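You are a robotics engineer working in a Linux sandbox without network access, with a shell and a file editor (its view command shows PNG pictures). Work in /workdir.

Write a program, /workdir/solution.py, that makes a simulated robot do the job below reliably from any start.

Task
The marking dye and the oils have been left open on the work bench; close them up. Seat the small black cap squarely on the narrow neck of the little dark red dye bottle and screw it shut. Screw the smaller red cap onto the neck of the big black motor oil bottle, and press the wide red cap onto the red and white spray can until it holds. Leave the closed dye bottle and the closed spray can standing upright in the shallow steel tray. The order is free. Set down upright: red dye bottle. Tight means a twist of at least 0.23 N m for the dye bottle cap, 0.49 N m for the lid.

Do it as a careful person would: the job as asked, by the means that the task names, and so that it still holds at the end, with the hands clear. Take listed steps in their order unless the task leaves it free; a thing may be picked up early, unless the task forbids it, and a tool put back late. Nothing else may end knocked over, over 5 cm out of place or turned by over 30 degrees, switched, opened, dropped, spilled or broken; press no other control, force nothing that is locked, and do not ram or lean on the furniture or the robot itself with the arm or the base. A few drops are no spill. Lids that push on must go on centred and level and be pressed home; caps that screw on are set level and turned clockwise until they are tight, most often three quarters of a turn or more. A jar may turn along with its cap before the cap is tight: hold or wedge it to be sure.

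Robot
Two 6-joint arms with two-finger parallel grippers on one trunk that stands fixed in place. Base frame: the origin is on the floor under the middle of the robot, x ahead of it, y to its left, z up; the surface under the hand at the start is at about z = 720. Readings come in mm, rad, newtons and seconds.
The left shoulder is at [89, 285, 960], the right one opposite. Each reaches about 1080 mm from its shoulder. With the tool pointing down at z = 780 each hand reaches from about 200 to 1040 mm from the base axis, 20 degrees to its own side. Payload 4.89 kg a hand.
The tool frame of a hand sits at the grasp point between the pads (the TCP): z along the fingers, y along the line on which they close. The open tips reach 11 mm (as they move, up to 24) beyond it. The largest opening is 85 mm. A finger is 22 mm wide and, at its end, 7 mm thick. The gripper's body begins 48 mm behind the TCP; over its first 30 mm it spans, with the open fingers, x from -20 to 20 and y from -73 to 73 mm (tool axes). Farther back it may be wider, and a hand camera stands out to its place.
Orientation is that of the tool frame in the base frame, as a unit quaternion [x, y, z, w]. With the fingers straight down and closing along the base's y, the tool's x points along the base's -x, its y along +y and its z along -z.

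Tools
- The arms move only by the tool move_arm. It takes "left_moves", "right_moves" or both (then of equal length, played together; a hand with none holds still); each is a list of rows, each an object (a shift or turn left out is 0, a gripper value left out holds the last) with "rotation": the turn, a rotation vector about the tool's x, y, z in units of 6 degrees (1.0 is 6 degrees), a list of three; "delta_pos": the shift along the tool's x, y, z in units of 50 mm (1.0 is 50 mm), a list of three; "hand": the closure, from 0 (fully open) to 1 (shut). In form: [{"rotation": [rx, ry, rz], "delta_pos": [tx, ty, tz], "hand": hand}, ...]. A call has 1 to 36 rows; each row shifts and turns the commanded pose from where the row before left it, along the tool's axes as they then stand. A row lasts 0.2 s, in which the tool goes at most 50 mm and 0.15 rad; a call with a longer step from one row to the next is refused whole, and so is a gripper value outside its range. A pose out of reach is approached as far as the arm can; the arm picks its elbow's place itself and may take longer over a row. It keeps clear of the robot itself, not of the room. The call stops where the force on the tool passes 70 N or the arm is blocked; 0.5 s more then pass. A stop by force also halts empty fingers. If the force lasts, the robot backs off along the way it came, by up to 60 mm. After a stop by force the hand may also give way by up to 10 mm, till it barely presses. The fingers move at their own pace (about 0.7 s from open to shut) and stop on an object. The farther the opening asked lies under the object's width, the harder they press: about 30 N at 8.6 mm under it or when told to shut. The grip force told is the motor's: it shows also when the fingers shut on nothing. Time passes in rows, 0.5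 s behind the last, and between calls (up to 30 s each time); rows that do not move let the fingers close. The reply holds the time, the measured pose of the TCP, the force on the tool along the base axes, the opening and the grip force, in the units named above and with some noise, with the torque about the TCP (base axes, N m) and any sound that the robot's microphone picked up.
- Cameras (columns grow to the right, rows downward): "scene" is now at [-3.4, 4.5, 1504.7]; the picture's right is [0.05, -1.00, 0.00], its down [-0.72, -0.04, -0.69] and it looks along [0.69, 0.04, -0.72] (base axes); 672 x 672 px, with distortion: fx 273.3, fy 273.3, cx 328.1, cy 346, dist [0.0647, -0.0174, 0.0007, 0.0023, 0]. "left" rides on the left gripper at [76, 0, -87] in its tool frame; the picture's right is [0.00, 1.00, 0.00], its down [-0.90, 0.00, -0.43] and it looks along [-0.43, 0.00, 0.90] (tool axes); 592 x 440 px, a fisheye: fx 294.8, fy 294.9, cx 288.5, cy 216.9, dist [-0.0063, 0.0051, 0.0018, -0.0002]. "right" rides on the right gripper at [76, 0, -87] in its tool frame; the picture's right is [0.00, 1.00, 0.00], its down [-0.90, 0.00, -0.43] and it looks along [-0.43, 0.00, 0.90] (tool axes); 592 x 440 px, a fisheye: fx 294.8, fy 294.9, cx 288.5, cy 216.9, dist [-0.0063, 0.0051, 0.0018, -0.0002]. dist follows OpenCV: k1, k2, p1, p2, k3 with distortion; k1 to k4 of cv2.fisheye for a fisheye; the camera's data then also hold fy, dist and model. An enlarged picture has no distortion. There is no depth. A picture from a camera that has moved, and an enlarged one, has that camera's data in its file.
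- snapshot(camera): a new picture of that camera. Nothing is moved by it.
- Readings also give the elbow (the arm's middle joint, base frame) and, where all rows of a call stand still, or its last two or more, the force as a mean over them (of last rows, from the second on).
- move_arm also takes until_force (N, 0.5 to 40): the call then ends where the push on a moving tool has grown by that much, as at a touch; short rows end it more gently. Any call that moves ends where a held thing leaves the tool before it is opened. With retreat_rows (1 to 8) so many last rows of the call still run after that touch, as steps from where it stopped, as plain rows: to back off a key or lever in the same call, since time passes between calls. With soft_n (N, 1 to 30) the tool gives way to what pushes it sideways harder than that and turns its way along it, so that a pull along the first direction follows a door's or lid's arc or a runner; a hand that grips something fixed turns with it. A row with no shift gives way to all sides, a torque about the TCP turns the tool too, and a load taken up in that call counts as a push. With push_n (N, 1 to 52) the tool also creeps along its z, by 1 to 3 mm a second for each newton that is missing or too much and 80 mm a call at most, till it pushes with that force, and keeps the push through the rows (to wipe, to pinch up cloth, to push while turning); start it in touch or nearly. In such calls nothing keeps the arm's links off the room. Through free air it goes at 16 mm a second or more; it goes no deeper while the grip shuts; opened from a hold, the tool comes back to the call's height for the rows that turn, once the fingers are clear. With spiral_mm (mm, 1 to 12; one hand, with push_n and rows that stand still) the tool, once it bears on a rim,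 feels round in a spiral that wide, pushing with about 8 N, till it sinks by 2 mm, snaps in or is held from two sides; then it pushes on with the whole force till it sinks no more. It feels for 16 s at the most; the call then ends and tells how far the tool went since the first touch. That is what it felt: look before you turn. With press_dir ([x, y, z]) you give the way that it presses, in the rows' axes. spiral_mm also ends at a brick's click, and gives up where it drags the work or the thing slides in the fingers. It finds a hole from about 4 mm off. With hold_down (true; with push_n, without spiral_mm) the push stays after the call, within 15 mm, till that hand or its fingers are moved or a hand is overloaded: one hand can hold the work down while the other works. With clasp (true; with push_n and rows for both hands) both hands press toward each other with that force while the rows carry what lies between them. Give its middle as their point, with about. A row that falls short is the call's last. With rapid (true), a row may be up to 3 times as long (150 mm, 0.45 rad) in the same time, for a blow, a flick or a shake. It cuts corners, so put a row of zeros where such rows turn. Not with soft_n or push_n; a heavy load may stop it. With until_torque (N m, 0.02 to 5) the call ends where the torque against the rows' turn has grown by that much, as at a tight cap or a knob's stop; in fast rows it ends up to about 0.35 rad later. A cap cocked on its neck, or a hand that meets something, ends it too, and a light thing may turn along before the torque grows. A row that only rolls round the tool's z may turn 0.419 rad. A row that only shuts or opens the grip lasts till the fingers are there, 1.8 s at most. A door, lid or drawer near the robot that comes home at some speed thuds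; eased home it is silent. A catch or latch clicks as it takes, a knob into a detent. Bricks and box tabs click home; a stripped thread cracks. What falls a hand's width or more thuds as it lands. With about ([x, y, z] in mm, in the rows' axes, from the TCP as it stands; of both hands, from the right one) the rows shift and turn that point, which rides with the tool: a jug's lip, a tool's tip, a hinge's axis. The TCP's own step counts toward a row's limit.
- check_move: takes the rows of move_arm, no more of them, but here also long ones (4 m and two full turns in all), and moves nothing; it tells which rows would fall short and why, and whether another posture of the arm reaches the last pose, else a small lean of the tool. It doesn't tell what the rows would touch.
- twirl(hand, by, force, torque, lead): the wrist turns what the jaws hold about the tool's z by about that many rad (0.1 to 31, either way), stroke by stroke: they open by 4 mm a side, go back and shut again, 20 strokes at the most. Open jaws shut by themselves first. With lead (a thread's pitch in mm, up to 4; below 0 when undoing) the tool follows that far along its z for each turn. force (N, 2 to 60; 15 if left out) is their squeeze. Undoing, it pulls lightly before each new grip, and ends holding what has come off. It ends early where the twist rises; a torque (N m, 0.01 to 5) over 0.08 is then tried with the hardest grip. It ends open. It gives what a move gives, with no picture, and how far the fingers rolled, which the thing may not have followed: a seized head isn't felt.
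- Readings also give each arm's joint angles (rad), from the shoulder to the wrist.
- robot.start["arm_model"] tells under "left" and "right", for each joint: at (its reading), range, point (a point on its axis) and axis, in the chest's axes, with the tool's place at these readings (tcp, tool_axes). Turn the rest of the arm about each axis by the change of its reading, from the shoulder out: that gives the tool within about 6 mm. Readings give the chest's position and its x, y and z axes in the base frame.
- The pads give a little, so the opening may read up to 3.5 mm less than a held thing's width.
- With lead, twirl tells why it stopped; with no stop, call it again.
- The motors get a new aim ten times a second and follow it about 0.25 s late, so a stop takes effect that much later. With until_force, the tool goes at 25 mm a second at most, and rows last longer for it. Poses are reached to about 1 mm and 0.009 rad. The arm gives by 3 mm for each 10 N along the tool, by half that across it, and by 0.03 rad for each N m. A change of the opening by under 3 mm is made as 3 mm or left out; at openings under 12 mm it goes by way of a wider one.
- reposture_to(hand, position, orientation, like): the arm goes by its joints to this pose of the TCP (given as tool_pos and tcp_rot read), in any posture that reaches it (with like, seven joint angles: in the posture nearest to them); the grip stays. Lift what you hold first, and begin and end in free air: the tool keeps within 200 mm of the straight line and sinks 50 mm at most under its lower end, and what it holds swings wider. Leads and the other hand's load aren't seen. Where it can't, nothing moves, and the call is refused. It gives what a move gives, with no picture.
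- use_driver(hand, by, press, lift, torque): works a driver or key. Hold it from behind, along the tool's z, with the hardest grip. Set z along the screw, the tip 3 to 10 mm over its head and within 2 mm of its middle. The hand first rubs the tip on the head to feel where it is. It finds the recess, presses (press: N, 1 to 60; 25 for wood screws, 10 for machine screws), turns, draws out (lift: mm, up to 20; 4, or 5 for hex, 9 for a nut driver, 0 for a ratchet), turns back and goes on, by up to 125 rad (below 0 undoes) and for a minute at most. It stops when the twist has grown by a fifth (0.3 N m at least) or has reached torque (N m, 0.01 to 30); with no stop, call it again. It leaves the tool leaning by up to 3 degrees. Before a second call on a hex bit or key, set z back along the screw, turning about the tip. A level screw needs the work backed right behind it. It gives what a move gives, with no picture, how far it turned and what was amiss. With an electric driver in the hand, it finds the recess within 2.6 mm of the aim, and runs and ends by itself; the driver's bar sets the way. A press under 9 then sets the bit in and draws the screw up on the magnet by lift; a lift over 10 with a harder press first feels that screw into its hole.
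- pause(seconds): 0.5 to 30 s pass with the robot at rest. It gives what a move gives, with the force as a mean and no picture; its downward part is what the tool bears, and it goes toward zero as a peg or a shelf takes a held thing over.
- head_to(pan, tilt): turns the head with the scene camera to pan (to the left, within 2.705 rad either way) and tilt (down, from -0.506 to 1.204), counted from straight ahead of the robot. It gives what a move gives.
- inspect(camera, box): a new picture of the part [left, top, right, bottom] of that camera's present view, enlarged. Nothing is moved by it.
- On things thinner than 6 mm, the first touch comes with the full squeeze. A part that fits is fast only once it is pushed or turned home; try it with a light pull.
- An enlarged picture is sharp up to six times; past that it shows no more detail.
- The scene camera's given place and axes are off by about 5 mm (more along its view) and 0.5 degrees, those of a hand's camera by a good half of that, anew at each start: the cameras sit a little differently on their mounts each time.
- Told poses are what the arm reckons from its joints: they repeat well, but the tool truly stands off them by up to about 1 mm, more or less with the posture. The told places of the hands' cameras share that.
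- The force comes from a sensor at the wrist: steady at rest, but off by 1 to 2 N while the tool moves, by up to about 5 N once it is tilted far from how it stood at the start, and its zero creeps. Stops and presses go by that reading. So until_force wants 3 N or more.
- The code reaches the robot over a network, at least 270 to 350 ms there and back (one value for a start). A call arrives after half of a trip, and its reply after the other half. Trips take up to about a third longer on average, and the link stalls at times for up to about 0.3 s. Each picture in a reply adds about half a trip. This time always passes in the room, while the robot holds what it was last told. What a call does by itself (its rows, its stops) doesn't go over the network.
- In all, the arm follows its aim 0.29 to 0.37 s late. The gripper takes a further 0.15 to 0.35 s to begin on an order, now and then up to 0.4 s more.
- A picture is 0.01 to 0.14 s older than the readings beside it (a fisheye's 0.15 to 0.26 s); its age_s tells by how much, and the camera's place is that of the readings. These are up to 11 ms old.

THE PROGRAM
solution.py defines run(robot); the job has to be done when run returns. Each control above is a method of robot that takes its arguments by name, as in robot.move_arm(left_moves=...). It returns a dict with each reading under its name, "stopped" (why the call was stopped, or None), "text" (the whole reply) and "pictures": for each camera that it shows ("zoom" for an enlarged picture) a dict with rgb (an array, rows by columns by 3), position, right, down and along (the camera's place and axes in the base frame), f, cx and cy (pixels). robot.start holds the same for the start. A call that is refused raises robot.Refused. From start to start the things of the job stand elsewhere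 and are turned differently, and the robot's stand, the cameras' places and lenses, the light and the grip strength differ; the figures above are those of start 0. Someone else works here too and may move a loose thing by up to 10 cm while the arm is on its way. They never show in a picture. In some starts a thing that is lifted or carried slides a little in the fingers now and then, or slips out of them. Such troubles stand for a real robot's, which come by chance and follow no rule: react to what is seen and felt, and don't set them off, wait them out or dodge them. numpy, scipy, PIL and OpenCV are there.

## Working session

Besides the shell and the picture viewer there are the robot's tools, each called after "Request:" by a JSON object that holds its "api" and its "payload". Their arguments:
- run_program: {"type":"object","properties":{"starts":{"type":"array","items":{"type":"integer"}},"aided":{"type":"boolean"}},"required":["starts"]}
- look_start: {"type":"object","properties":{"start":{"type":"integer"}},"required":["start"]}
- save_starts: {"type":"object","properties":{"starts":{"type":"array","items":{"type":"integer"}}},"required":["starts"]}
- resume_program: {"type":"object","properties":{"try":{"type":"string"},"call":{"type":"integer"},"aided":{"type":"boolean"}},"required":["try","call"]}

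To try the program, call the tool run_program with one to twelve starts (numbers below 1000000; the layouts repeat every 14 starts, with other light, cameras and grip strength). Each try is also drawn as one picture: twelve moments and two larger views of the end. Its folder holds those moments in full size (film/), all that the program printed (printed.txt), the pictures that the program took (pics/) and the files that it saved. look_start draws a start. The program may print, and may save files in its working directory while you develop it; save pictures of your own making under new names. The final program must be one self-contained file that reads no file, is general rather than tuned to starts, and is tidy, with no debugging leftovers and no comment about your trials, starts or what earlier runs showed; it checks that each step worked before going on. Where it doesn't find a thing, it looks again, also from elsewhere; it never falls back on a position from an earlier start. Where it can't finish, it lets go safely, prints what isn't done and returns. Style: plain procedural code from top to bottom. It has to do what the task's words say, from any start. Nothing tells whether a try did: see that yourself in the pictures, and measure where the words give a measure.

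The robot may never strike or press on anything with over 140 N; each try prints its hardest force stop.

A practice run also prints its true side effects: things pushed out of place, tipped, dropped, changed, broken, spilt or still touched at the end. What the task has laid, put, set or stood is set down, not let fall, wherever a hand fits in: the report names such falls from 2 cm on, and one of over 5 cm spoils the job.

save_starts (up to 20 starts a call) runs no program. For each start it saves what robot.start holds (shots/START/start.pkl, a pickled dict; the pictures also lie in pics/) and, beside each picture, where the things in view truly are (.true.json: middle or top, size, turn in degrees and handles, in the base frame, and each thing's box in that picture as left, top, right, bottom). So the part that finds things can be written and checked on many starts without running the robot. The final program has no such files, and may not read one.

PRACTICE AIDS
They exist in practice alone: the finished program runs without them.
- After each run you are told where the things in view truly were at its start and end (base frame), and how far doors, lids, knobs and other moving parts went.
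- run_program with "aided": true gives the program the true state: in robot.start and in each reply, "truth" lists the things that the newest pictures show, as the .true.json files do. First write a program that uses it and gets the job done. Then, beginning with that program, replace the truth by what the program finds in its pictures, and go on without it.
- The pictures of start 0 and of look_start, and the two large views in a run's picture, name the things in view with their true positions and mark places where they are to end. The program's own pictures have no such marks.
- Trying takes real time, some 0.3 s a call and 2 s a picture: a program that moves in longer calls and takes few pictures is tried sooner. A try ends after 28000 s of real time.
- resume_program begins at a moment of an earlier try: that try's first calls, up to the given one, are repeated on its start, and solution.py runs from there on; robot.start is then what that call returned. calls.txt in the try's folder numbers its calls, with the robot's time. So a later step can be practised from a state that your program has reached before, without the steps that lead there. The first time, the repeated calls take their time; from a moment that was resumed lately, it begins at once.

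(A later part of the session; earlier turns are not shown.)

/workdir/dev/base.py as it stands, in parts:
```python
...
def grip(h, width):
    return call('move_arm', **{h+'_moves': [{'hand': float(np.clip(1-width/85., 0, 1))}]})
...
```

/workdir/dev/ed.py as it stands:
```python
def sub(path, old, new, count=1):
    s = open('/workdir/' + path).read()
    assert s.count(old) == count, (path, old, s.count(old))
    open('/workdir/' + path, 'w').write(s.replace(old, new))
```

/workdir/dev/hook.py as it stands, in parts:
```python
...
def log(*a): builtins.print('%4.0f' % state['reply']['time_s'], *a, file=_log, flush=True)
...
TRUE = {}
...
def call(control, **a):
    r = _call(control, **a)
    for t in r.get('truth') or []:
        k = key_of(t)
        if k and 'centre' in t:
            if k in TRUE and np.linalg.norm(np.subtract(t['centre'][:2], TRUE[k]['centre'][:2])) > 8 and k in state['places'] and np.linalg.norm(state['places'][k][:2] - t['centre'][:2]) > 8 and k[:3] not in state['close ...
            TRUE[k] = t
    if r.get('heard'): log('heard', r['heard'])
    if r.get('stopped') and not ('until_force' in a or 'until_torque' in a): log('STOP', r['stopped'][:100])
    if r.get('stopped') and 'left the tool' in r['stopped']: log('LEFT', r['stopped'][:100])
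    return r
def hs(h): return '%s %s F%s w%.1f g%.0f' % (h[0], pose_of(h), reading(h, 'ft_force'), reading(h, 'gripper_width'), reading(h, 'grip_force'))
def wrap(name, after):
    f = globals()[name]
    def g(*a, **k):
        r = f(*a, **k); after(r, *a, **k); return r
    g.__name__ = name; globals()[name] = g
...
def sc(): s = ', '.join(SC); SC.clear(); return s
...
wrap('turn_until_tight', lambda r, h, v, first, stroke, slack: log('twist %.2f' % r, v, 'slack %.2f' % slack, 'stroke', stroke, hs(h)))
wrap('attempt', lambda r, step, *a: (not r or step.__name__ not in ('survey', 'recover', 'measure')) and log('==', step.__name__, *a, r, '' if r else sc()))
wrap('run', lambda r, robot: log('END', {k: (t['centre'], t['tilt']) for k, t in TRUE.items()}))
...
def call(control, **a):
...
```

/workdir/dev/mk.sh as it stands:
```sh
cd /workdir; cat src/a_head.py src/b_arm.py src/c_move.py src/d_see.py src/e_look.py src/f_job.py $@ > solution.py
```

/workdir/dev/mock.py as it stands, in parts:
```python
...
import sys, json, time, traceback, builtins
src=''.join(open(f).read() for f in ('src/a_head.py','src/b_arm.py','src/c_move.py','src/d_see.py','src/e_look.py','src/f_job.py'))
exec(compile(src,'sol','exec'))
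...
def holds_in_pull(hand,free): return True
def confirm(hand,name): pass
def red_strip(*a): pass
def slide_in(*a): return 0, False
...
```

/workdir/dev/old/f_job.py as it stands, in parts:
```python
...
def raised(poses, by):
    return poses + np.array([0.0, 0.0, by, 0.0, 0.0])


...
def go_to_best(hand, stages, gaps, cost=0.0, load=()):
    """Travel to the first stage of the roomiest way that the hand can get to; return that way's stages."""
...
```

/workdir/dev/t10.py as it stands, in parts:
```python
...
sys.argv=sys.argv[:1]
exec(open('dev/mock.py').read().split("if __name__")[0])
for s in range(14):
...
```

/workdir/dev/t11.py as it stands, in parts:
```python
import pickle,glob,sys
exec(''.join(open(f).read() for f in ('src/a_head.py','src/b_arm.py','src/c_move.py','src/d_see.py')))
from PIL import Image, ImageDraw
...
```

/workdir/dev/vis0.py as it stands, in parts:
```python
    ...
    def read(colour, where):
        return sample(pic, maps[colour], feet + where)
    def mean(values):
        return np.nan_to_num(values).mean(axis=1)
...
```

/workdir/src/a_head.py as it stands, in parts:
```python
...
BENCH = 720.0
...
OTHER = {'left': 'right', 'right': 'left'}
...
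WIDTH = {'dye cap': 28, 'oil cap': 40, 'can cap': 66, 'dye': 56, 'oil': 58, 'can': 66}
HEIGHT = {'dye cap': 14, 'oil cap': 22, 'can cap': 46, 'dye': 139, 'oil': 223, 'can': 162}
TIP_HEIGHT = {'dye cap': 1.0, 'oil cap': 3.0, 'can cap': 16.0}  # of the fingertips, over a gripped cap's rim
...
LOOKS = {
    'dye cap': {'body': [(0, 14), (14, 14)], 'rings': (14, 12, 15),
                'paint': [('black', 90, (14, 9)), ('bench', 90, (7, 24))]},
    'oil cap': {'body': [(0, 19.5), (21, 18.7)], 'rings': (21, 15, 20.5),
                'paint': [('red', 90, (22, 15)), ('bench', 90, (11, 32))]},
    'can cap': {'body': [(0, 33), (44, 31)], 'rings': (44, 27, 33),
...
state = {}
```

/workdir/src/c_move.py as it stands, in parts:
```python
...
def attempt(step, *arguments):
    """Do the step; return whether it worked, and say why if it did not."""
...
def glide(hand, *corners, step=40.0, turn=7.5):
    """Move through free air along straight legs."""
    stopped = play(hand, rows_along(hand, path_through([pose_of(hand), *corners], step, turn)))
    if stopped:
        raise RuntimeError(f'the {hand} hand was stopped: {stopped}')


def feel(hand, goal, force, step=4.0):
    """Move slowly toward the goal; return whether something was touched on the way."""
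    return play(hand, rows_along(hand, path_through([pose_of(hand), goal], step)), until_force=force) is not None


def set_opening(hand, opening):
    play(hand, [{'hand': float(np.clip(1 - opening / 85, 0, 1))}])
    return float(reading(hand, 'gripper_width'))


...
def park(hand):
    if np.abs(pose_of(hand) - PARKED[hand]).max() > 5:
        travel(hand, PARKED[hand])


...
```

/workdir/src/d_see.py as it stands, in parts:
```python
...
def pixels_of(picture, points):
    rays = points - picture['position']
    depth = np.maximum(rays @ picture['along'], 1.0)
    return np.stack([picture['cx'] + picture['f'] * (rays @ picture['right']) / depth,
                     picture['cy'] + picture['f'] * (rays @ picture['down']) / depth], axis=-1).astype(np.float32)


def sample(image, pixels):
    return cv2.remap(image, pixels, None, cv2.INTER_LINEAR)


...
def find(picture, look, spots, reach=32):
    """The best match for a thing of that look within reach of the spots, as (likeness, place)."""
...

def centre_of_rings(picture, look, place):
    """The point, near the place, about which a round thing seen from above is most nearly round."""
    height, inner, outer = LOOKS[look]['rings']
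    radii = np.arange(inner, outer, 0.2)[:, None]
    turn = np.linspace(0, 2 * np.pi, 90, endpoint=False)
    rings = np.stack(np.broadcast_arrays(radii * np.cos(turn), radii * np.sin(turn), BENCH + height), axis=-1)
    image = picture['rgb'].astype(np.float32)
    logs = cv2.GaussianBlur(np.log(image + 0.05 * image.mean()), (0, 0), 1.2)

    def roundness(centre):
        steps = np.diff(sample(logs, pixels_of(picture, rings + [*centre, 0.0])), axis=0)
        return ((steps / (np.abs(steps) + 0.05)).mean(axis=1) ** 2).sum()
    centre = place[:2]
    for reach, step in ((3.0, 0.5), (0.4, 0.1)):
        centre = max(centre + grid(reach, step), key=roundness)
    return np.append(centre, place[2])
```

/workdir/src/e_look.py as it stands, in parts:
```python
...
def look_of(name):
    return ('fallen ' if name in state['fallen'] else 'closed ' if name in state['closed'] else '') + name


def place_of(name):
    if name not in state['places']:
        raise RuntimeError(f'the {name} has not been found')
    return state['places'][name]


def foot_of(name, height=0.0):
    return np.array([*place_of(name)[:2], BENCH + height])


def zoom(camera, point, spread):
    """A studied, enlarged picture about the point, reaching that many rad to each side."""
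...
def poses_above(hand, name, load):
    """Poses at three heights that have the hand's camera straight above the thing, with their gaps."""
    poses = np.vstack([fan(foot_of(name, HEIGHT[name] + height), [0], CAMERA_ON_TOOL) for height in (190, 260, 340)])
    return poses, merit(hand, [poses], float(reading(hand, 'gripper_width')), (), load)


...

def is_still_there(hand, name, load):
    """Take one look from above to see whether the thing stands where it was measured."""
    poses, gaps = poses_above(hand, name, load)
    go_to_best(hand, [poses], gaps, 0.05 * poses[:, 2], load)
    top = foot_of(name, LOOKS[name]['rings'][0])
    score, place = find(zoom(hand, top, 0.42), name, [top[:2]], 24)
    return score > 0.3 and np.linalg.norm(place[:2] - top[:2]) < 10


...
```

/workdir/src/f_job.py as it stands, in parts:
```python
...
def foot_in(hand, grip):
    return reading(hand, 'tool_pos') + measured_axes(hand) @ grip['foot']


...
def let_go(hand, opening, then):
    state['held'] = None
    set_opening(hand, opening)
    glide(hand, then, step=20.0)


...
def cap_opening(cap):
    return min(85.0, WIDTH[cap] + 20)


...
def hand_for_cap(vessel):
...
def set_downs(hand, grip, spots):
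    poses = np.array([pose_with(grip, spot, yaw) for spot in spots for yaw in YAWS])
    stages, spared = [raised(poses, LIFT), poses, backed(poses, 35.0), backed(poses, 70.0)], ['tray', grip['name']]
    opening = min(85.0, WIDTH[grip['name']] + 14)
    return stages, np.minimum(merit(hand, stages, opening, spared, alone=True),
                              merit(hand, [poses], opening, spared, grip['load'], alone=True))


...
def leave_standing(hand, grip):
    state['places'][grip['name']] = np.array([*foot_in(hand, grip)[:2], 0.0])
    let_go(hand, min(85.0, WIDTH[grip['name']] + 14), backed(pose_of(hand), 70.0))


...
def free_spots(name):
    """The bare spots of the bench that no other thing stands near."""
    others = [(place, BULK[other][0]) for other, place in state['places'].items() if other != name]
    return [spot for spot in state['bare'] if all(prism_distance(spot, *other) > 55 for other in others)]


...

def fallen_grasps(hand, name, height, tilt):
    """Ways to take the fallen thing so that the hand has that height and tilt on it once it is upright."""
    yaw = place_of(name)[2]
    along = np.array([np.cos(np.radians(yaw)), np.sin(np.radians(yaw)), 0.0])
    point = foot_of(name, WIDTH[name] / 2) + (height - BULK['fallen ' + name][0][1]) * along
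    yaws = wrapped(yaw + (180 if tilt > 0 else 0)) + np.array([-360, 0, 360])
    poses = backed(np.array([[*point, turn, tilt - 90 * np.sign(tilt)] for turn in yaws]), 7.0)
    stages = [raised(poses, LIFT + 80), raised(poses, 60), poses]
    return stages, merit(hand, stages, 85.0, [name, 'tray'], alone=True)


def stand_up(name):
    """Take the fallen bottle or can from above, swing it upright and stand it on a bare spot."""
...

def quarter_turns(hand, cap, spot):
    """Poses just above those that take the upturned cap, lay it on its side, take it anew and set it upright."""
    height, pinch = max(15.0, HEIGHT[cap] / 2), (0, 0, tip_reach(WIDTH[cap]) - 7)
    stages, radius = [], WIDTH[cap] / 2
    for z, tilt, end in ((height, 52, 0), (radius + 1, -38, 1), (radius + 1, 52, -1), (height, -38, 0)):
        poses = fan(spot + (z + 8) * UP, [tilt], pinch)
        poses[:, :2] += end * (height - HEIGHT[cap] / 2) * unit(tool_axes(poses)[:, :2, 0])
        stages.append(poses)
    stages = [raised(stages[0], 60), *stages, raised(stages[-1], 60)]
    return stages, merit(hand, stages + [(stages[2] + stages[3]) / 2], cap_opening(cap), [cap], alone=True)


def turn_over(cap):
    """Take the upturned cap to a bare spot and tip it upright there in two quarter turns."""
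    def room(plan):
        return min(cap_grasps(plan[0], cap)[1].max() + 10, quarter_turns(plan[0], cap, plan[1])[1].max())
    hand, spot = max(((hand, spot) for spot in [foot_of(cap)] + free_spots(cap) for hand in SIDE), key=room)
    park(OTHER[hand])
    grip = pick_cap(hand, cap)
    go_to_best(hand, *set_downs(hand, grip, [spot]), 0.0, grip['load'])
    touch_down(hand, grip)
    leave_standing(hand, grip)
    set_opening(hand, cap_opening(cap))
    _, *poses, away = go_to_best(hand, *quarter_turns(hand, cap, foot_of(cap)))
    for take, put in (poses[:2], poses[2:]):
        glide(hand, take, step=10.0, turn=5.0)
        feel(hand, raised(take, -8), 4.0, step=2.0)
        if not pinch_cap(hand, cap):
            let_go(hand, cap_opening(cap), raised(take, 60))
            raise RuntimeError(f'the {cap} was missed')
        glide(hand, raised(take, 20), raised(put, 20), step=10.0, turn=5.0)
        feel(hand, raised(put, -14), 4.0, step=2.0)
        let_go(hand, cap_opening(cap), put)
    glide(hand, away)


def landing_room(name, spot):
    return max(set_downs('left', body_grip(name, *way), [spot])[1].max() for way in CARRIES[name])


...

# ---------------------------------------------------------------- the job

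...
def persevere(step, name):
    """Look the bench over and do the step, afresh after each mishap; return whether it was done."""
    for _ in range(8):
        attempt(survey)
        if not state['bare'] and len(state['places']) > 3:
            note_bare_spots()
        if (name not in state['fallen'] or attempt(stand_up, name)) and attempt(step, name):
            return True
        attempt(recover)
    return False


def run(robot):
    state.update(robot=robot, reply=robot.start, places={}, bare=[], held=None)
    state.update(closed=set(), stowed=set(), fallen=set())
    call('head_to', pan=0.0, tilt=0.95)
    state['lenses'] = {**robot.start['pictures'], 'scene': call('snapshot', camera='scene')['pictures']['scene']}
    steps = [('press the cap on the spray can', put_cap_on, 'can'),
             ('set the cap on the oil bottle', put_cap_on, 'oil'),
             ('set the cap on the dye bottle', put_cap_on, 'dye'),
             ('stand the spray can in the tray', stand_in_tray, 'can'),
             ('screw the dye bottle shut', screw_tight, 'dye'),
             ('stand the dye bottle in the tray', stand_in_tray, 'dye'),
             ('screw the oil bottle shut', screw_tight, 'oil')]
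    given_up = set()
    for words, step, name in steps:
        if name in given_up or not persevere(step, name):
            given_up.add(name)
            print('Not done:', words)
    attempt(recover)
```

```bash
cd /workdir && grep -B16 -A3 "dye cap was missed" runs/038_start132/log.txt | cut -c1-180; echo; grep -B8 -A6 "LEFT" runs/038_start134/log.txt | cut -c1-180; echo;  grep -B3 -A3 "LEFT" runs/038_start135/log.txt | cut -c1-180; echo; grep -B22 -m1 "TURNED dye" runs/038_start133/log.txt | cut -c1-180
```

```text
 711 TURNED oil cap True [372.0, -383.0, 731.0] 0
 737 locate l dye cap [249.9 150.    0. ] err [-0.1  0. ] z906 dye cap 0.84, dye cap 0.85
 743 confirm dye cap 0.87
 748 feel False l [ 250.4  149.7  744.7 -170.2    0.3] F[ 0.1  0.2 -0.4] w48.4 g0 short 0.6
 751 grip dye cap True l [ 250.4  149.7  744.8 -170.2    0.3] F[ 0.   0.2 -0.8] w27.3 g37
 756 grip dye cap True l [ 249.9  150.   815.  -170.2    0. ] F[ 0.1  0.2 -1.8] w27.3 g36
 770 feel True l [ 370.8  218.4  744.9 -169.7    0.2] F[ 0.6 -0.3 -0.2] w27.3 g37 short 25.1
 774 let go {'dye cap': ([370.0, 218.0, 727.0], 0)}
 793 feel False l [380.5 227.  745.8  40.2  51.8] F[ 1.7 -0.3  0.4] w48.4 g0 short 0.5
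 796 grip dye cap True l [380.4 227.  746.   40.3  51.9] F[ 0.9 -0.2  0.5] w27.3 g37
 807 feel True l [355.2 203.8 758.7  40.  -38.2] F[-0.2 -0.8 -2.3] w27.3 g37 short 16.7
 809 MOVED dye cap [369.0, 216.0, 746.0] [341.0, 204.0, 727.0] 180
 810 let go {'dye cap': ([341.0, 204.0, 727.0], 180)}
 818 feel False l [386.4 232.3 745.6  40.   52.2] F[ 1.5 -0.7 -1.1] w48.4 g0 short 0.5
 821 grip dye cap False l [386.4 232.3 745.7  40.1  52.3] F[ 1.5 -0.9 -0.9] w0.0 g27
 825 let go {'dye cap': ([341.0, 204.0, 727.0], 180)}
 825 PRINT turn_over: the dye cap was missed
 825 == turn_over dye cap False 
 833 TURNED dye cap False [341.0, 204.0, 727.0] 180
 849 locate r can [ 379.9 -104.8    0. ] err [-0.1  0.2] z985 can 0.71, can 0.70

 265 feel True r [ 381.1 -363.2  750.3 -109.9  -38.2] F[-0.9  2.6 -1.4] w62.1 g7 short 5.1
 268 let go {'can cap': ([378.0, -371.0, 743.0], 180)}
 270 == turn_over can cap True 
 279 TURNED can cap True [378.0, -371.0, 743.0] 180
 306 locate r can cap [ 378.8 -370.7    0. ] err [0.8 0.3] z870 can cap 0.92, can cap 0.93
 313 confirm can cap 0.79
 319 feel False r [ 378.9 -371.6  754.1 -180.    -0.1] F[1.1 0.9 0.3] w85.2 g0 short 1.1
 321 STOP stopped in row 1 (right hand): the held thing left the tool; the commanded pose is now the measured 
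 321 LEFT stopped in row 1 (right hand): the held thing left the tool; the commanded pose is now the measured 
 323 grip can cap True r [ 378.9 -371.5  754.3 -180.     0.3] F[0.6 1.  1. ] w61.5 g10
 327 grip can cap True r [ 378.6 -370.9  823.5 -180.    -0.1] F[0.6 1.  0.3] w61.5 g9
 337 feel True r [ 380.  -369.3  753.4 -180.     0.2] F[1.4 0.9 0. ] w61.5 g9 short 24.1
 341 let go {'can cap': ([379.0, -370.0, 743.0], 180)}
 355 feel False r [ 377.1 -377.   749.2 -110.    52.1] F[2.4 0.7 4.1] w85.2 g0 short 0.3
 358 grip can cap True r [ 377.1 -377.   749.4 -110.    52.1] F[2.1 0.9 4.7] w62.1 g8
--
 489 TURNED oil cap False [304.0, 29.0, 731.0] 0
 519 locate r dye cap [245.9 150.    0. ] err [-0.1 -0. ] z837 dye cap 0.84, dye cap 0.86
 529 confirm dye cap 0.86
 534 feel False r [244.  149.1 745.8  29.7  -6.9] F[0.8 1.2 1.1] w48.3 g0 short 0.2
 537 grip dye cap True r [244.  149.1 745.9  29.7  -6.9] F[0.9 1.3 1.3] w27.6 g44
 542 grip dye cap True r [244.1 148.9 815.5  30.2  -6.8] F[0.4 1.1 0.2] w27.6 g44
 545 heard thud
 545 STOP stopped in row 9 (right hand): the held thing left the tool; the commanded pose is now the measured 
 545 LEFT stopped in row 9 (right hand): the held thing left the tool; the commanded pose is now the measured 
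 545 SLID dye cap [ 84.7  20.2 251.1] tilt 90 r [ 244.   148.6 1012.3   30.3   -6.9] F[1.6 1.4 0.7] w0.0 g29
 545 PRINT turn_over: the right hand was stopped: stopped in row 9 (right hand): the held thing left the tool; the commanded pose is now the measured one
 545 == turn_over dye cap False 
 546 grip dye cap False r [ 244.1  148.6 1012.5   30.3   -6.9] F[1.7 1.7 0.6] w0.0 g30
 551 let go {'dye cap': ([189.0, 142.0, 734.0], 90)}
 558 TURNED dye cap False [189.0, 142.0, 734.0] 90

 206 let go {'can cap': ([401.0, 47.0, 743.0], 0)}
 218 feel False l [409.8  47.6 750.1  10.1  52. ] F[-1.4  0.1 -0.5] w85.2 g0 short 0.7
 222 STOP stopped in row 1 (left hand): the held thing left the tool; the commanded pose is now the measured o
 222 LEFT stopped in row 1 (left hand): the held thing left the tool; the commanded pose is now the measured o
 223 grip can cap True l [409.2  48.3 750.4  10.1  51.9] F[-1.9 -0.3 -0.1] w60.4 g26
 233 feel True l [395.4  44.4 763.4   9.9 -37.8] F[1.6 0.2 1.8] w61.5 g8 short 7.2
 236 let go {'can cap': ([404.0, 46.0, 752.0], 90)}
 244 feel False l [409.4  48.  760.2  10.4  52. ] F[-1.3  0.6 -0.1] w85.2 g0 short 0.6
 246 STOP stopped in row 1 (left hand): the held thing left the tool; the commanded pose is now the measured o
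 246 LEFT stopped in row 1 (left hand): the held thing left the tool; the commanded pose is now the measured o
 248 grip can cap True l [409.6  48.  760.4  10.4  52. ] F[-1.5  0.2  0.2] w62.4 g6
 258 feel True l [395.1  45.  749.4   9.9 -37.9] F[1.3 0.  2.6] w61.5 g8 short 4.2
 261 let go {'can cap': ([398.0, 45.0, 743.0], 180)}
--
 592 feel False r [ 400.8 -405.1  745.6 -180.1   -0.1] F[0.5 0.  0.1] w60.4 g0 short 0.1
 596 grip oil cap True r [ 400.8 -405.1  745.7 -180.1   -0.1] F[ 0.5 -0.1  0.1] w39.6 g35
 599 STOP stopped in row 9 (right hand): the held thing left the tool; the commanded pose is now the measured 
 599 LEFT stopped in row 9 (right hand): the held thing left the tool; the commanded pose is now the measured 
 599 SLID oil cap [-1.6 12.2 68.3] tilt 179 r [ 400.2 -405.1  815.1 -179.7    0.2] F[ 0.9  0.  -1. ] w28.4 g0
 599 PRINT turn_over: the right hand was stopped: stopped in row 9 (right hand): the held thing left the tool; the commanded pose is now the measured one
 599 == turn_over oil cap False 

 643 grip oil cap True l [452.7 169.1 751.  -60.   51.9] F[-2.7 -3.4  1.7] w39.6 g31
 653 feel True l [439.9 192.2 749.2 -60.1 -38.1] F[2.3 1.6 0.4] w39.6 g32 short 7.9
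 656 let go {'oil cap': ([445.0, 182.0, 731.0], 0)}
 657 == turn_over oil cap True 
 665 TURNED oil cap True [445.0, 182.0, 731.0] 0
 697 locate l dye cap [368.2 149.8   0. ] err [ 0.2 -0.2] z837 dye cap 0.82, dye cap 0.83
 704 confirm dye cap 0.81
 708 feel False l [ 368.4  150.1  744.9 -150.    -0.1] F[-0.3 -0.8  0.1] w48.5 g0 short 0.4
 712 grip dye cap True l [ 368.5  150.1  745.  -150.     0.1] F[-0.3 -0.9  0.2] w27.5 g32
 716 grip dye cap True l [ 367.6  150.1  814.5 -150.     0.1] F[-0.1 -0.4  0.1] w27.5 g32
 730 feel True l [ 360.6   83.7  745.1 -150.     0.2] F[ 0.3 -0.8  0.3] w27.5 g32 short 25.1
 733 let go {'dye cap': ([360.0, 84.0, 727.0], 0)}
 749 feel False l [372.7  78.9 745.1 -19.8  52. ] F[-1.5 -1.4  0.9] w48.5 g0 short 0.3
 753 grip dye cap True l [372.8  79.8 745.2 -20.2  52. ] F[-2.2 -1.7  0.8] w27.5 g32
 764 feel True l [342.7  90.4 747.2 -19.9 -37.8] F[1.5 0.3 1.4] w27.5 g32 short 5.0
 765 MOVED dye cap [360.0, 84.0, 734.0] [363.0, 92.0, 734.0] 90
 766 let go {'dye cap': ([363.0, 92.0, 734.0], 90)}
 774 feel False l [379.8  76.3 745.5 -19.8  52.1] F[-1.2 -0.8  0.5] w48.5 g0 short 0.4
 778 grip dye cap True l [379.8  76.3 745.7 -19.8  52.1] F[-1.2 -0.7  0.7] w26.9 g32
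 787 feel True l [350.1  86.8 755.5 -19.7 -37.8] F[1.4 0.4 2. ] w26.9 g32 short 13.3
 790 let go {'dye cap': ([359.0, 83.0, 727.0], 180)}
 792 == turn_over dye cap True 
 800 TURNED dye cap True [359.0, 83.0, 727.0] 180
```

```bash
cd /workdir && awk '$2>=573 && $2<=586' runs/037_start125/calls.txt | cut -c1-300; cut -c1-160 runs/037_start125/log.txt | awk '$1>=579' | grep -v "^  *\[" | grep -v "strip\|grip can" | head -20; grep -l "could not get" runs/03[4-8]*/printed.txt
```

```text
322 573.7 s pause
323 574.0 s inspect
324 574.6 s check_move
325 575.0 s check_move
326 575.3 s check_move
327 575.7 s check_move
328 579.1 s move_arm
329 580.6 s pause
330 581.0 s check_move
331 581.3 s check_move
332 585.2 s move_arm
 579 PRINT stand_in_tray: the left hand could not get where it was sent
 579 == stand_in_tray can False 
 585 == go_to_best left [array([[ 465.6, -111.6,  951.3, -260. ,  -60.1],
 591 SLID can [29.6 -0.8 18.6] tilt 0 l [ 460.9 -110.1  866.3   60.   -60. ] F[-0.2  0.6 -3.6] w65.1 g37
 591 feel True l [ 460.9 -110.1  866.3   60.   -60. ] F[-0.2  0.6 -3.6] w65.1 g37 short 60.0
 604 survey closed oil 0.68, closed can 0.74, closed dye 0.77, tray 0.70
 612 tray [903. 188.  93.] err [3. 4.] tray* 0.82
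 631 locate l can [ 464.4 -104.3    0. ] err [-0.6 -0.3] z985 closed can 0.85, closed can 0.86
 638 confirm closed can 0.61
 643 feel False l [ 461.8 -109.8  831.6   60.   -60.1] F[ 0.   0.2 -0.4] w85.2 g0 short 0.5
 695 SLID can [3.  0.2 2.8] tilt 1 l [898.8 127.4 956.4  30.3 -60. ] F[-1.1  0.  -3.2] w65.1 g36
 704 feel True l [899.1 128.4 838.9  30.3 -60.3] F[-0.6  0.4 -2.3] w65.1 g37 short 32.5
 708 confirm closed can 0.72
 721 tray [904. 181.  93.] err [ 4. -3.] tray* 0.60
 721 == stand_in_tray can True 
 729 survey closed oil 0.68, closed dye 0.74
 746 locate r dye [264.6 188.3   0. ] err [0.6 0.3] z963 closed dye 0.83, closed dye 0.79
 757 confirm closed dye 0.59
 761 feel False r [264.3 188.1 877.4  59.6   0.1] F[-0.9  0.7  1.6] w42.3 g0 short 0.7
 764 grip dye cap True r [264.2 188.1 877.5  59.6   0.1] F[-1.   1.   1.4] w27.3 g38
runs/035_start74/printed.txt
runs/037_start125/printed.txt
```

```bash
cd /workdir && python - <<'E'
import sys
sys.path.insert(0,'dev')
from ed import sub
sub('src/d_see.py', '''def centre_of_rings(picture, look, place):
    """The point, near the place, about which a round thing seen from above is most nearly round."""
    height, inner, outer = LOOKS[look]['rings']
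    radii = np.arange(inner, outer, 0.2)[:, None]
    turn = np.linspace(0, 2 * np.pi, 90, endpoint=False)
    rings = np.stack(np.broadcast_arrays(radii * np.cos(turn), radii * np.sin(turn), BENCH + height), axis=-1)
''', '''def level_rings(height, radii):
    """Points on circles about the origin, one row for each radius."""
    plan = np.outer(radii, np.exp(1j * np.linspace(0, 2 * np.pi, 90, endpoint=False)))
    return np.stack([plan.real, plan.imag, np.full(plan.shape, BENCH + height)], axis=-1)


def centre_of_rings(picture, look, place):
    """The point, near the place, about which a round thing seen from above is most nearly round."""
    height, inner, outer = LOOKS[look]['rings']
    rings = level_rings(height, np.arange(inner, outer, 0.2))
''')
sub('src/e_look.py', '''def is_still_there(hand, name, load):
    """Take one look from above to see whether the thing stands where it was measured."""
    poses, gaps = poses_above(hand, name, load)
    go_to_best(hand, [poses], gaps, 0.05 * poses[:, 2], load)
    top = foot_of(name, LOOKS[name]['rings'][0])
    score, place = find(zoom(hand, top, 0.42), name, [top[:2]], 24)
    return score > 0.3 and np.linalg.norm(place[:2] - top[:2]) < 10
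''', '''def look_down(hand, name, load=()):
    """One picture from straight above the thing, and its best match there, as (picture, likeness, place)."""
    poses, gaps = poses_above(hand, name, load)
    go_to_best(hand, [poses], gaps, 0.05 * poses[:, 2], load)
    picture = zoom(hand, foot_of(name, LOOKS[name]['rings'][0]), 0.42)
    return (picture, *find(picture, name, [place_of(name)[:2]], 24))


def is_still_there(hand, name, load):
    _, score, place = look_down(hand, name, load)
    return score > 0.3 and np.linalg.norm((place - place_of(name))[:2]) < 10


def is_upturned(hand, cap):
    """Whether the cap shows its open side from above: a bright rim round a shaded inner wall."""
    picture, score, place = look_down(hand, cap)
    rings = level_rings(HEIGHT[cap], np.linspace(0.7, 0.94, 13) * WIDTH[cap] / 2)
    pixels = pixels_of(picture, rings + [*centre_of_rings(picture, cap, place)[:2], 0.0])
    shades = np.log(np.median(sample(picture['rgb'].astype(np.float32), pixels)[..., 0], axis=1) + 2)
    return score > 0.3 and shades[-3:].mean() - shades[:7].mean() > 0.09
''')
s=open('src/f_job.py').read()
a=s.index('def quarter_turns('); b=s.index('def landing_room(')
c=s.index('def fallen_grasps(')
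block_stand=s[c:a]; block_turn=s[a:b]
s=s[:c]+s[b:]
d=s.index('# ---------------------------------------------------------------- the job')
s=s[:d]+'# ---------------------------------------------------------------- righting what has fallen\n\n'+block_stand+block_turn+'''def undo_fall(name):
    """Stand the bottle or the can up if it lies, and turn its cap over if that has landed open side up."""
    cap = name + ' cap'
    if name in state['fallen']:
        stand_up(name)
    if cap in state['dropped'] and name not in state['closed']:
        hand = hand_for_cap(name)
        park(OTHER[hand])
        if is_upturned(hand, cap):
            turn_over(cap)


'''+s[d:]
open('src/f_job.py','w').write(s)
sub('src/f_job.py', '''        feel(hand, raised(take, -8), 4.0, step=2.0)
''', '''        feel(hand, raised(take, -8), 8.0, step=2.0)
''')
sub('src/f_job.py', '''        feel(hand, raised(put, -14), 4.0, step=2.0)
        let_go(hand, cap_opening(cap), put)
    glide(hand, away)
''', '''        feel(hand, raised(put, -11), 8.0, step=2.0)
        let_go(hand, cap_opening(cap), put)
    glide(hand, away)
    if is_upturned(hand, cap):
        raise RuntimeError(f'the {cap} still lies open side up')
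''')
sub('src/f_job.py', "        if (name not in state['fallen'] or attempt(stand_up, name)) and attempt(step, name):", "        if attempt(undo_fall, name) and attempt(step, name):")
sub('src/f_job.py', '''            state['places'][grip['name']] = np.array([*foot_in(hand, grip)[:2], 0.0])
            let_go(hand, 85''', '''            state['dropped'].add(grip['name'])
            state['places'][grip['name']] = np.array([*foot_in(hand, grip)[:2], 0.0])
            let_go(hand, 85''')
sub('src/f_job.py', "stowed=set(), fallen=set())", "stowed=set(), fallen=set(), dropped=set())")
E
awk 'length>120' src/*.py; sed -n '/^# -* righting/,$p' src/f_job.py
```

```text
# ---------------------------------------------------------------- righting what has fallen

def fallen_grasps(hand, name, height, tilt):
    """Ways to take the fallen thing so that the hand has that height and tilt on it once it is upright."""
    yaw = place_of(name)[2]
    along = np.array([np.cos(np.radians(yaw)), np.sin(np.radians(yaw)), 0.0])
    point = foot_of(name, WIDTH[name] / 2) + (height - BULK['fallen ' + name][0][1]) * along
    yaws = wrapped(yaw + (180 if tilt > 0 else 0)) + np.array([-360, 0, 360])
    poses = backed(np.array([[*point, turn, tilt - 90 * np.sign(tilt)] for turn in yaws]), 7.0)
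    stages = [raised(poses, LIFT + 80), raised(poses, 60), poses]
    return stages, merit(hand, stages, 85.0, [name, 'tray'], alone=True)


def stand_up(name):
    """Take the fallen bottle or can from above, swing it upright and stand it on a bare spot."""
    def room(plan):
        hand, height, tilt = plan
        return min(fallen_grasps(hand, name, height, tilt)[1].max(),
                   set_downs(hand, body_grip(name, height, tilt), spots)[1].max())
    spots = free_spots(name)
    if not spots:
        raise RuntimeError(f'there is no bare spot for the {name}')
    hand, height, tilt = max(((hand, *way) for way in RIGHTINGS[name] for hand in SIDE), key=room)
    set_opening(hand, 85)
    measure(hand, name)
    stages, grip = go_to_best(hand, *fallen_grasps(hand, name, height, tilt)), body_grip(name, height, tilt)
    confirm(hand, name)
    glide(hand, stages[1], step=20.0)
    take_hold(hand, name, stages)
    note_grip(hand, grip)
    glide(hand, stages[0], step=10.0)
    check_grip(hand, grip)
    go_to_best(hand, *set_downs(hand, grip, spots), 0.0, grip['load'])
    check_grip(hand, grip)
    touch_down(hand, grip)
    leave_standing(hand, grip)
    confirm(hand, name)


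def quarter_turns(hand, cap, spot):
    """Poses just above those that take the upturned cap, lay it on its side, take it anew and set it upright."""
    height, pinch = max(15.0, HEIGHT[cap] / 2), (0, 0, tip_reach(WIDTH[cap]) - 7)
    stages, radius = [], WIDTH[cap] / 2
    for z, tilt, end in ((height, 52, 0), (radius + 1, -38, 1), (radius + 1, 52, -1), (height, -38, 0)):
        poses = fan(spot + (z + 8) * UP, [tilt], pinch)
        poses[:, :2] += end * (height - HEIGHT[cap] / 2) * unit(tool_axes(poses)[:, :2, 0])
        stages.append(poses)
    stages = [raised(stages[0], 60), *stages, raised(stages[-1], 60)]
    return stages, merit(hand, stages + [(stages[2] + stages[3]) / 2], cap_opening(cap), [cap], alone=True)


def turn_over(cap):
    """Take the upturned cap to a bare spot and tip it upright there in two quarter turns."""
    def room(plan):
        return min(cap_grasps(plan[0], cap)[1].max() + 10, quarter_turns(plan[0], cap, plan[1])[1].max())
    hand, spot = max(((hand, spot) for spot in [foot_of(cap)] + free_spots(cap) for hand in SIDE), key=room)
    park(OTHER[hand])
    grip = pick_cap(hand, cap)
    go_to_best(hand, *set_downs(hand, grip, [spot]), 0.0, grip['load'])
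    touch_down(hand, grip)
    leave_standing(hand, grip)
    set_opening(hand, cap_opening(cap))
    _, *poses, away = go_to_best(hand, *quarter_turns(hand, cap, foot_of(cap)))
    for take, put in (poses[:2], poses[2:]):
        glide(hand, take, step=10.0, turn=5.0)
        feel(hand, raised(take, -8), 8.0, step=2.0)
        if not pinch_cap(hand, cap):
            let_go(hand, cap_opening(cap), raised(take, 60))
            raise RuntimeError(f'the {cap} was missed')
        glide(hand, raised(take, 20), raised(put, 20), step=10.0, turn=5.0)
        feel(hand, raised(put, -11), 8.0, step=2.0)
        let_go(hand, cap_opening(cap), put)
    glide(hand, away)
    if is_upturned(hand, cap):
        raise RuntimeError(f'the {cap} still lies open side up')


def undo_fall(name):
    """Stand the bottle or the can up if it lies, and turn its cap over if that has landed open side up."""
    cap = name + ' cap'
    if name in state['fallen']:
        stand_up(name)
    if cap in state['dropped'] and name not in state['closed']:
        hand = hand_for_cap(name)
        park(OTHER[hand])
        if is_upturned(hand, cap):
            turn_over(cap)


# ---------------------------------------------------------------- the job

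def recover():
    """Put down whatever a hand still holds, then open and withdraw both hands."""
    if state['held']:
        hand, grip, home = state['held']
        if is_gripping(hand, grip['name']) and np.linalg.norm((foot_in(hand, grip) - home)[:2]) > 10:
            attempt(go_to_best, hand, *set_downs(hand, grip, [home]), 0.0, grip['load'])
        if reading(hand, 'gripper_width') > 10 and reading(hand, 'grip_force') > 3:
            touch_down(hand, grip)
            leave_standing(hand, grip)
        else:
            state['dropped'].add(grip['name'])
            state['places'][grip['name']] = np.array([*foot_in(hand, grip)[:2], 0.0])
            let_go(hand, 85, backed(pose_of(hand), 50.0))
    for hand in SIDE:
        set_opening(hand, 85)
    for hand in sorted(SIDE, key=lambda hand: -abs(pose_of(hand)[4])):
        park(hand)


def note_bare_spots():
    """The things of the job stand on a bare strip of the bench, which runs on to the right shoulder."""
    feet = np.array([place for name, place in state['places'].items() if name != 'tray'])
    state['bare'] = [np.array([x, y, BENCH]) for x in np.linspace(feet[:, 0].min() + 10, feet[:, 0].max() - 10, 3)
                     for y in np.arange(feet[:, 1].max() - 20, shoulder('right')[1], -50.0)]


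def persevere(step, name):
    """Look the bench over and do the step, afresh after each mishap; return whether it was done."""
    for _ in range(8):
        attempt(survey)
        if not state['bare'] and len(state['places']) > 3:
            note_bare_spots()
        if attempt(undo_fall, name) and attempt(step, name):
            return True
        attempt(recover)
    return False


def run(robot):
    state.update(robot=robot, reply=robot.start, places={}, bare=[], held=None)
    state.update(closed=set(), stowed=set(), fallen=set(), dropped=set())
    call('head_to', pan=0.0, tilt=0.95)
    state['lenses'] = {**robot.start['pictures'], 'scene': call('snapshot', camera='scene')['pictures']['scene']}
    steps = [('press the cap on the spray can', put_cap_on, 'can'),
             ('set the cap on the oil bottle', put_cap_on, 'oil'),
             ('set the cap on the dye bottle', put_cap_on, 'dye'),
             ('stand the spray can in the tray', stand_in_tray, 'can'),
             ('screw the dye bottle shut', screw_tight, 'dye'),
             ('stand the dye bottle in the tray', stand_in_tray, 'dye'),
             ('screw the oil bottle shut', screw_tight, 'oil')]
    given_up = set()
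    for words, step, name in steps:
        if name in given_up or not persevere(step, name):
            given_up.add(name)
            print('Not done:', words)
    attempt(recover)
```

```bash
cd /workdir && python - <<'E'
import sys
sys.path.insert(0,'dev')
from ed import sub
sub('src/f_job.py', '''            attempt(go_to_best, hand, *set_downs(hand, grip, [home]), 0.0, grip['load'])
''', '''            stages, gaps = set_downs(hand, grip, [home] + free_spots(grip['name']))
            attempt(go_to_best, hand, stages, gaps, 0.1 * np.linalg.norm(stages[0][:, :2] - home[:2], axis=1), grip['load'])
''')
sub('src/f_job.py', '''            attempt(go_to_best, hand, stages, gaps, 0.1 * np.linalg.norm(stages[0][:, :2] - home[:2], axis=1), grip['load'])
''', '''            distance = np.linalg.norm(stages[0][:, :2] - home[:2], axis=1)
            attempt(go_to_best, hand, stages, gaps, 0.1 * distance, grip['load'])
''')
sub('dev/hook.py', "    if r.get('heard')", "    if control == 'move_arm' and 'out of reach' in r['text']: log('SHORT', [l for l in r['text'].split('\\n') if 'out of reach' in l], r['left_joint angles'], r['right_joint angles'])\n    if r.get('heard')")
sub('dev/hook.py', "wrap('attempt', lambda r, step, *a: (not r or step.__name__ not in ('survey', 'recover', 'measure')) and log('==', step.__name__, *a, r, '' if r else sc()))", "wrap('attempt', lambda r, step, *a: (not r or step.__name__ not in ('survey', 'recover', 'measure', 'undo_fall', 'go_to_best')) and log('==', step.__name__, *a[:1], r, '' if r else sc()))")
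sub('dev/mock.py', "def confirm(hand,name): pass", "def confirm(hand,name): pass\ndef is_upturned(hand,cap): return False")
E
cat >> dev/hook.py <<'E'
wrap('is_upturned', lambda r, h, n: log('UPTURNED', n, r, sc(), TRUE[n]['tilt'] if n in TRUE else ''))
E
cat > dev/dropcap.py <<'E'


# ---- dev: let each cap fall once on its way, early and high
DROP = {}
_play = play
def play(hand, rows, **options):
    held = state['held'] and state['held'][1]['name']
    if not DROP:
        rng = np.random.default_rng(int(abs(state['robot'].start['left_tool_pos'][0]) * 10))
        DROP.update({cap: int(rng.integers(14, 26)) for cap in TIP_HEIGHT}, x=0)
    if held in DROP and len(rows) > 4 and not options:
        if DROP[held] < len(rows) - 1:
            k = DROP.pop(held); rows = rows[:k + 5]; rows[k] = dict(rows[k], hand=max(0, 1 - (WIDTH[held] + 8) / 85))
            _play(hand, rows); call('pause', seconds=3.0); set_opening(hand, 0); log('FAULT drop', held, k, hs(hand), TRUE[held]['centre'], TRUE[held]['tilt'])
            return 'dropped'
        DROP[held] -= len(rows) - 1
    return _play(hand, rows, **options)
wrap('search', lambda r, names, with_head: r and log('search', {n: (look_of(n), state['places'][n]) for n in r}, {n: (TRUE[n]['centre'], TRUE[n]['tilt']) for n in r if n in TRUE}))
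E
awk 'length>120' src/*.py; timeout 570 python dev/mock.py 0 4 14 18 28 32 1000 1001 1002 1003 1004 1005 1006 2>&1 | cut -c1-420; sh dev/mk.sh dev/hook.py dev/dropcap.py
```

```text
0  ok ['g25', 'r0', 'g25', 'r-0', 'g25', 'l0', 'g25', 'l-60/112', '[z956 gap24 n2]', 'g25', 'g25', 'r-45/79', '[z919 gap46 n2]', 'g25', 'aside', 'dye l/50', 'g25', 'l-45/79', '[z923 gap36 n2]', 'g25', 'oil l/280'] sim 863 calls 297 cpu 28
4  ok ['g25', 'r-7', 'g25', 'l-0', 'g25', 'l-0', 'g25', 'r-60/112', '[z1130 gap19 n3]', 'g25', 'aside', 'g25', 'l-60/112', '[z956 gap34 n2]', 'g25', 'dye l/100', 'g25', 'l-45/79', '[z923 gap53 n2]', 'g25', 'oil l/280'] sim 840 calls 280 cpu 24
14 can->[ 452. -314.] ok ['g25', 'r0', 'g25', 'r-0', 'g25', 'l0', 'g25', 'l-60/112', '[z956 gap36 n2]', 'g25', 'g25', 'r-45/79', '[z919 gap46 n2]', 'g25', 'aside', 'dye r/100', 'g25', 'l-45/79', '[z923 gap48 n2]', 'g25', 'oil l/280'] sim 842 calls 282 cpu 30
18 oil->[ 419. -104.] ok ['g25', 'r0', 'g25', 'r0', 'g25', 'l-0', 'g14', 'l-60/112', '[z956 gap16 n2]', 'g25', 'dye l/100', 'g25', 'l-45/79', '[z923 gap53 n2]', 'g25', 'oil l/280'] sim 757 calls 251 cpu 9
28 dye->[578. 248.] ok ['g25', 'r0', 'g25', 'r-0', 'g25', 'l-0', 'g25', 'l-60/112', '[z956 gap17 n2]', 'g25', 'g25', 'r-45/79', '[z919 gap43 n2]', 'g25', 'aside', 'dye r/100', 'g25', 'l-45/79', '[z923 gap34 n2]', 'g25', 'oil l/280'] sim 835 calls 281 cpu 28
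32 oil->[ 401. -110.] ok ['g25', 'r0', 'g25', 'r-0', 'g25', 'l-0', 'g14', 'l-60/112', '[z956 gap45 n2]', 'g25', 'dye l/100', 'g25', 'l-45/79', '[z923 gap53 n2]', 'g25', 'oil l/280'] sim 761 calls 251 cpu 9
1000  ok ['g25', 'r0', 'g16', 'l-7', 'g22', 'l0', 'g25', 'l-60/112', 'DROP[ 345. -158.  170.]', 'stand_in_tray: dropped', 'g25', 'r-60/112', '[z955 gap23 n2]', 'g25', 'g25', 'l-60/112', '[z956 gap31 n2]', 'g25', 'dye l/100', 'g25', 'l-45/79', 'DROP[371. 273.  68.]', 'stand_in_tray: dropped', 'g25', 'l-45/79', '[z936 gap13 n2]', 'g25', 'g25', 'l-45/79', '[z923 gap40 n2]', 'g25', 'oil r/280'] sim 1065 calls 354 cpu 41
1001  ok ['g25', 'r-14', 'g25', 'r0', 'g25', 'l-0', 'g25', 'l-60/112', 'DROP[ 486. -233.   68.]', 'stand_in_tray: dropped', 'g14', 'r90/100', '[z950 gap39 n2]', 'g20', 'g25', 'l-60/112', '[z956 gap16 n2]', 'g24', 'dye l/100', 'g25', 'l-45/79', 'DROP[276.  25. 269.]', 'stand_in_tray: dropped', 'g25', 'l-45/79', '[z936 gap56 n2]', 'g25', 'g25', 'l-45/79', '[z923 gap42 n2]', 'g25', 'oil l/280'] sim 1063 calls 358 cpu 41
1002  ok ['g25', 'r0', 'g25', 'r0', 'g7', 'l0', 'g25', 'l-60/112', 'DROP[ 322. -401.  269.]', 'stand_in_tray: dropped', 'g25', 'r-60/112', '[z955 gap26 n2]', 'g25', 'g25', 'l-60/112', '[z956 gap43 n2]', 'g25', 'dye l/100', 'g25', 'l-45/79', 'DROP[268. 127. 260.]', 'stand_in_tray: dropped', 'g25', 'l-60/90', '[z942 gap50 n2]', 'g25', 'g25', 'l-45/79', '[z923 gap40 n2]', 'g25', 'oil r/280'] sim 1075 calls 359 cpu 35
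1003  ok ['g25', 'r0', 'g25', 'r0', 'g25', 'l-0', 'g25', 'l-60/112', 'DROP[ 261. -192.   51.]', 'stand_in_tray: dropped', 'g25', 'l75/102', '[z951 gap34 n2]', 'g25', 'g25', 'l-60/112', '[z956 gap14 n2]', 'g25', 'dye l/100', 'g25', 'l-45/79', 'DROP[390. 208.  50.]', 'stand_in_tray: dropped', 'g25', 'l-45/79', '[z936 gap13 n2]', 'g25', 'g25', 'l-45/79', '[z923 gap14 n2]', 'g25', 'oil l/280'] sim 1086 calls 360 cpu 43
1004  FAIL ['g25', 'r-0', 'g7', 'r-14', 'g6', 'l7', 'g14', 'l-60/112', 'DROP[ 417. -378.   50.]', 'stand_in_tray: dropped', 'g25', 'r-60/112', '[z955 gap52 n2]', 'g25', 'g14', 'l-60/112', '[z956 gap43 n2]', 'g25', 'dye l/100', 'g25', 'l-45/79', 'DROP[215. 139. 103.]', 'stand_in_tray: dropped', 'undo_fall: the right hand has no room', 'undo_fall: the right hand has no room', 'undo_fall: the right hand has no room', 'u
1005  ok ['g25', 'r-7', 'g25', 'r-7', 'g25', 'l-0', 'g25', 'l-60/112', 'DROP[ 310. -218.  103.]', 'stand_in_tray: dropped', 'g25', 'l-60/112', '[z955 gap37 n2]', 'g25', 'g25', 'l-60/112', '[z956 gap16 n2]', 'g25', 'dye l/100', 'g25', 'l-45/79', 'DROP[593.   7. 107.]', 'stand_in_tray: dropped', 'g25', 'l-45/79', '[z982 gap20 n3]', 'g25', 'g25', 'l-45/79', '[z923 gap16 n2]', 'g25', 'oil l/280'] sim 1069 calls 355 cpu 3
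1006  ok ['g25', 'r0', 'g23', 'l-0', 'g24', 'l-14', 'g25', 'l-60/112', 'DROP[ 542. -322.  107.]', 'stand_in_tray: dropped', 'g25', 'r-60/112', '[z955 gap65 n2]', 'g25', 'g16', 'l-60/112', '[z956 gap13 n2]', 'g25', 'dye l/100', 'g25', 'l-45/79', 'DROP[407. 327. 322.]', 'stand_in_tray: dropped', 'g25', 'l-45/79', '[z936 gap42 n2]', 'g25', 'g25', 'l-45/79', '[z923 gap12 n2]', 'g18', 'oil l/280'] sim 1089 calls 360 cpu 4
```

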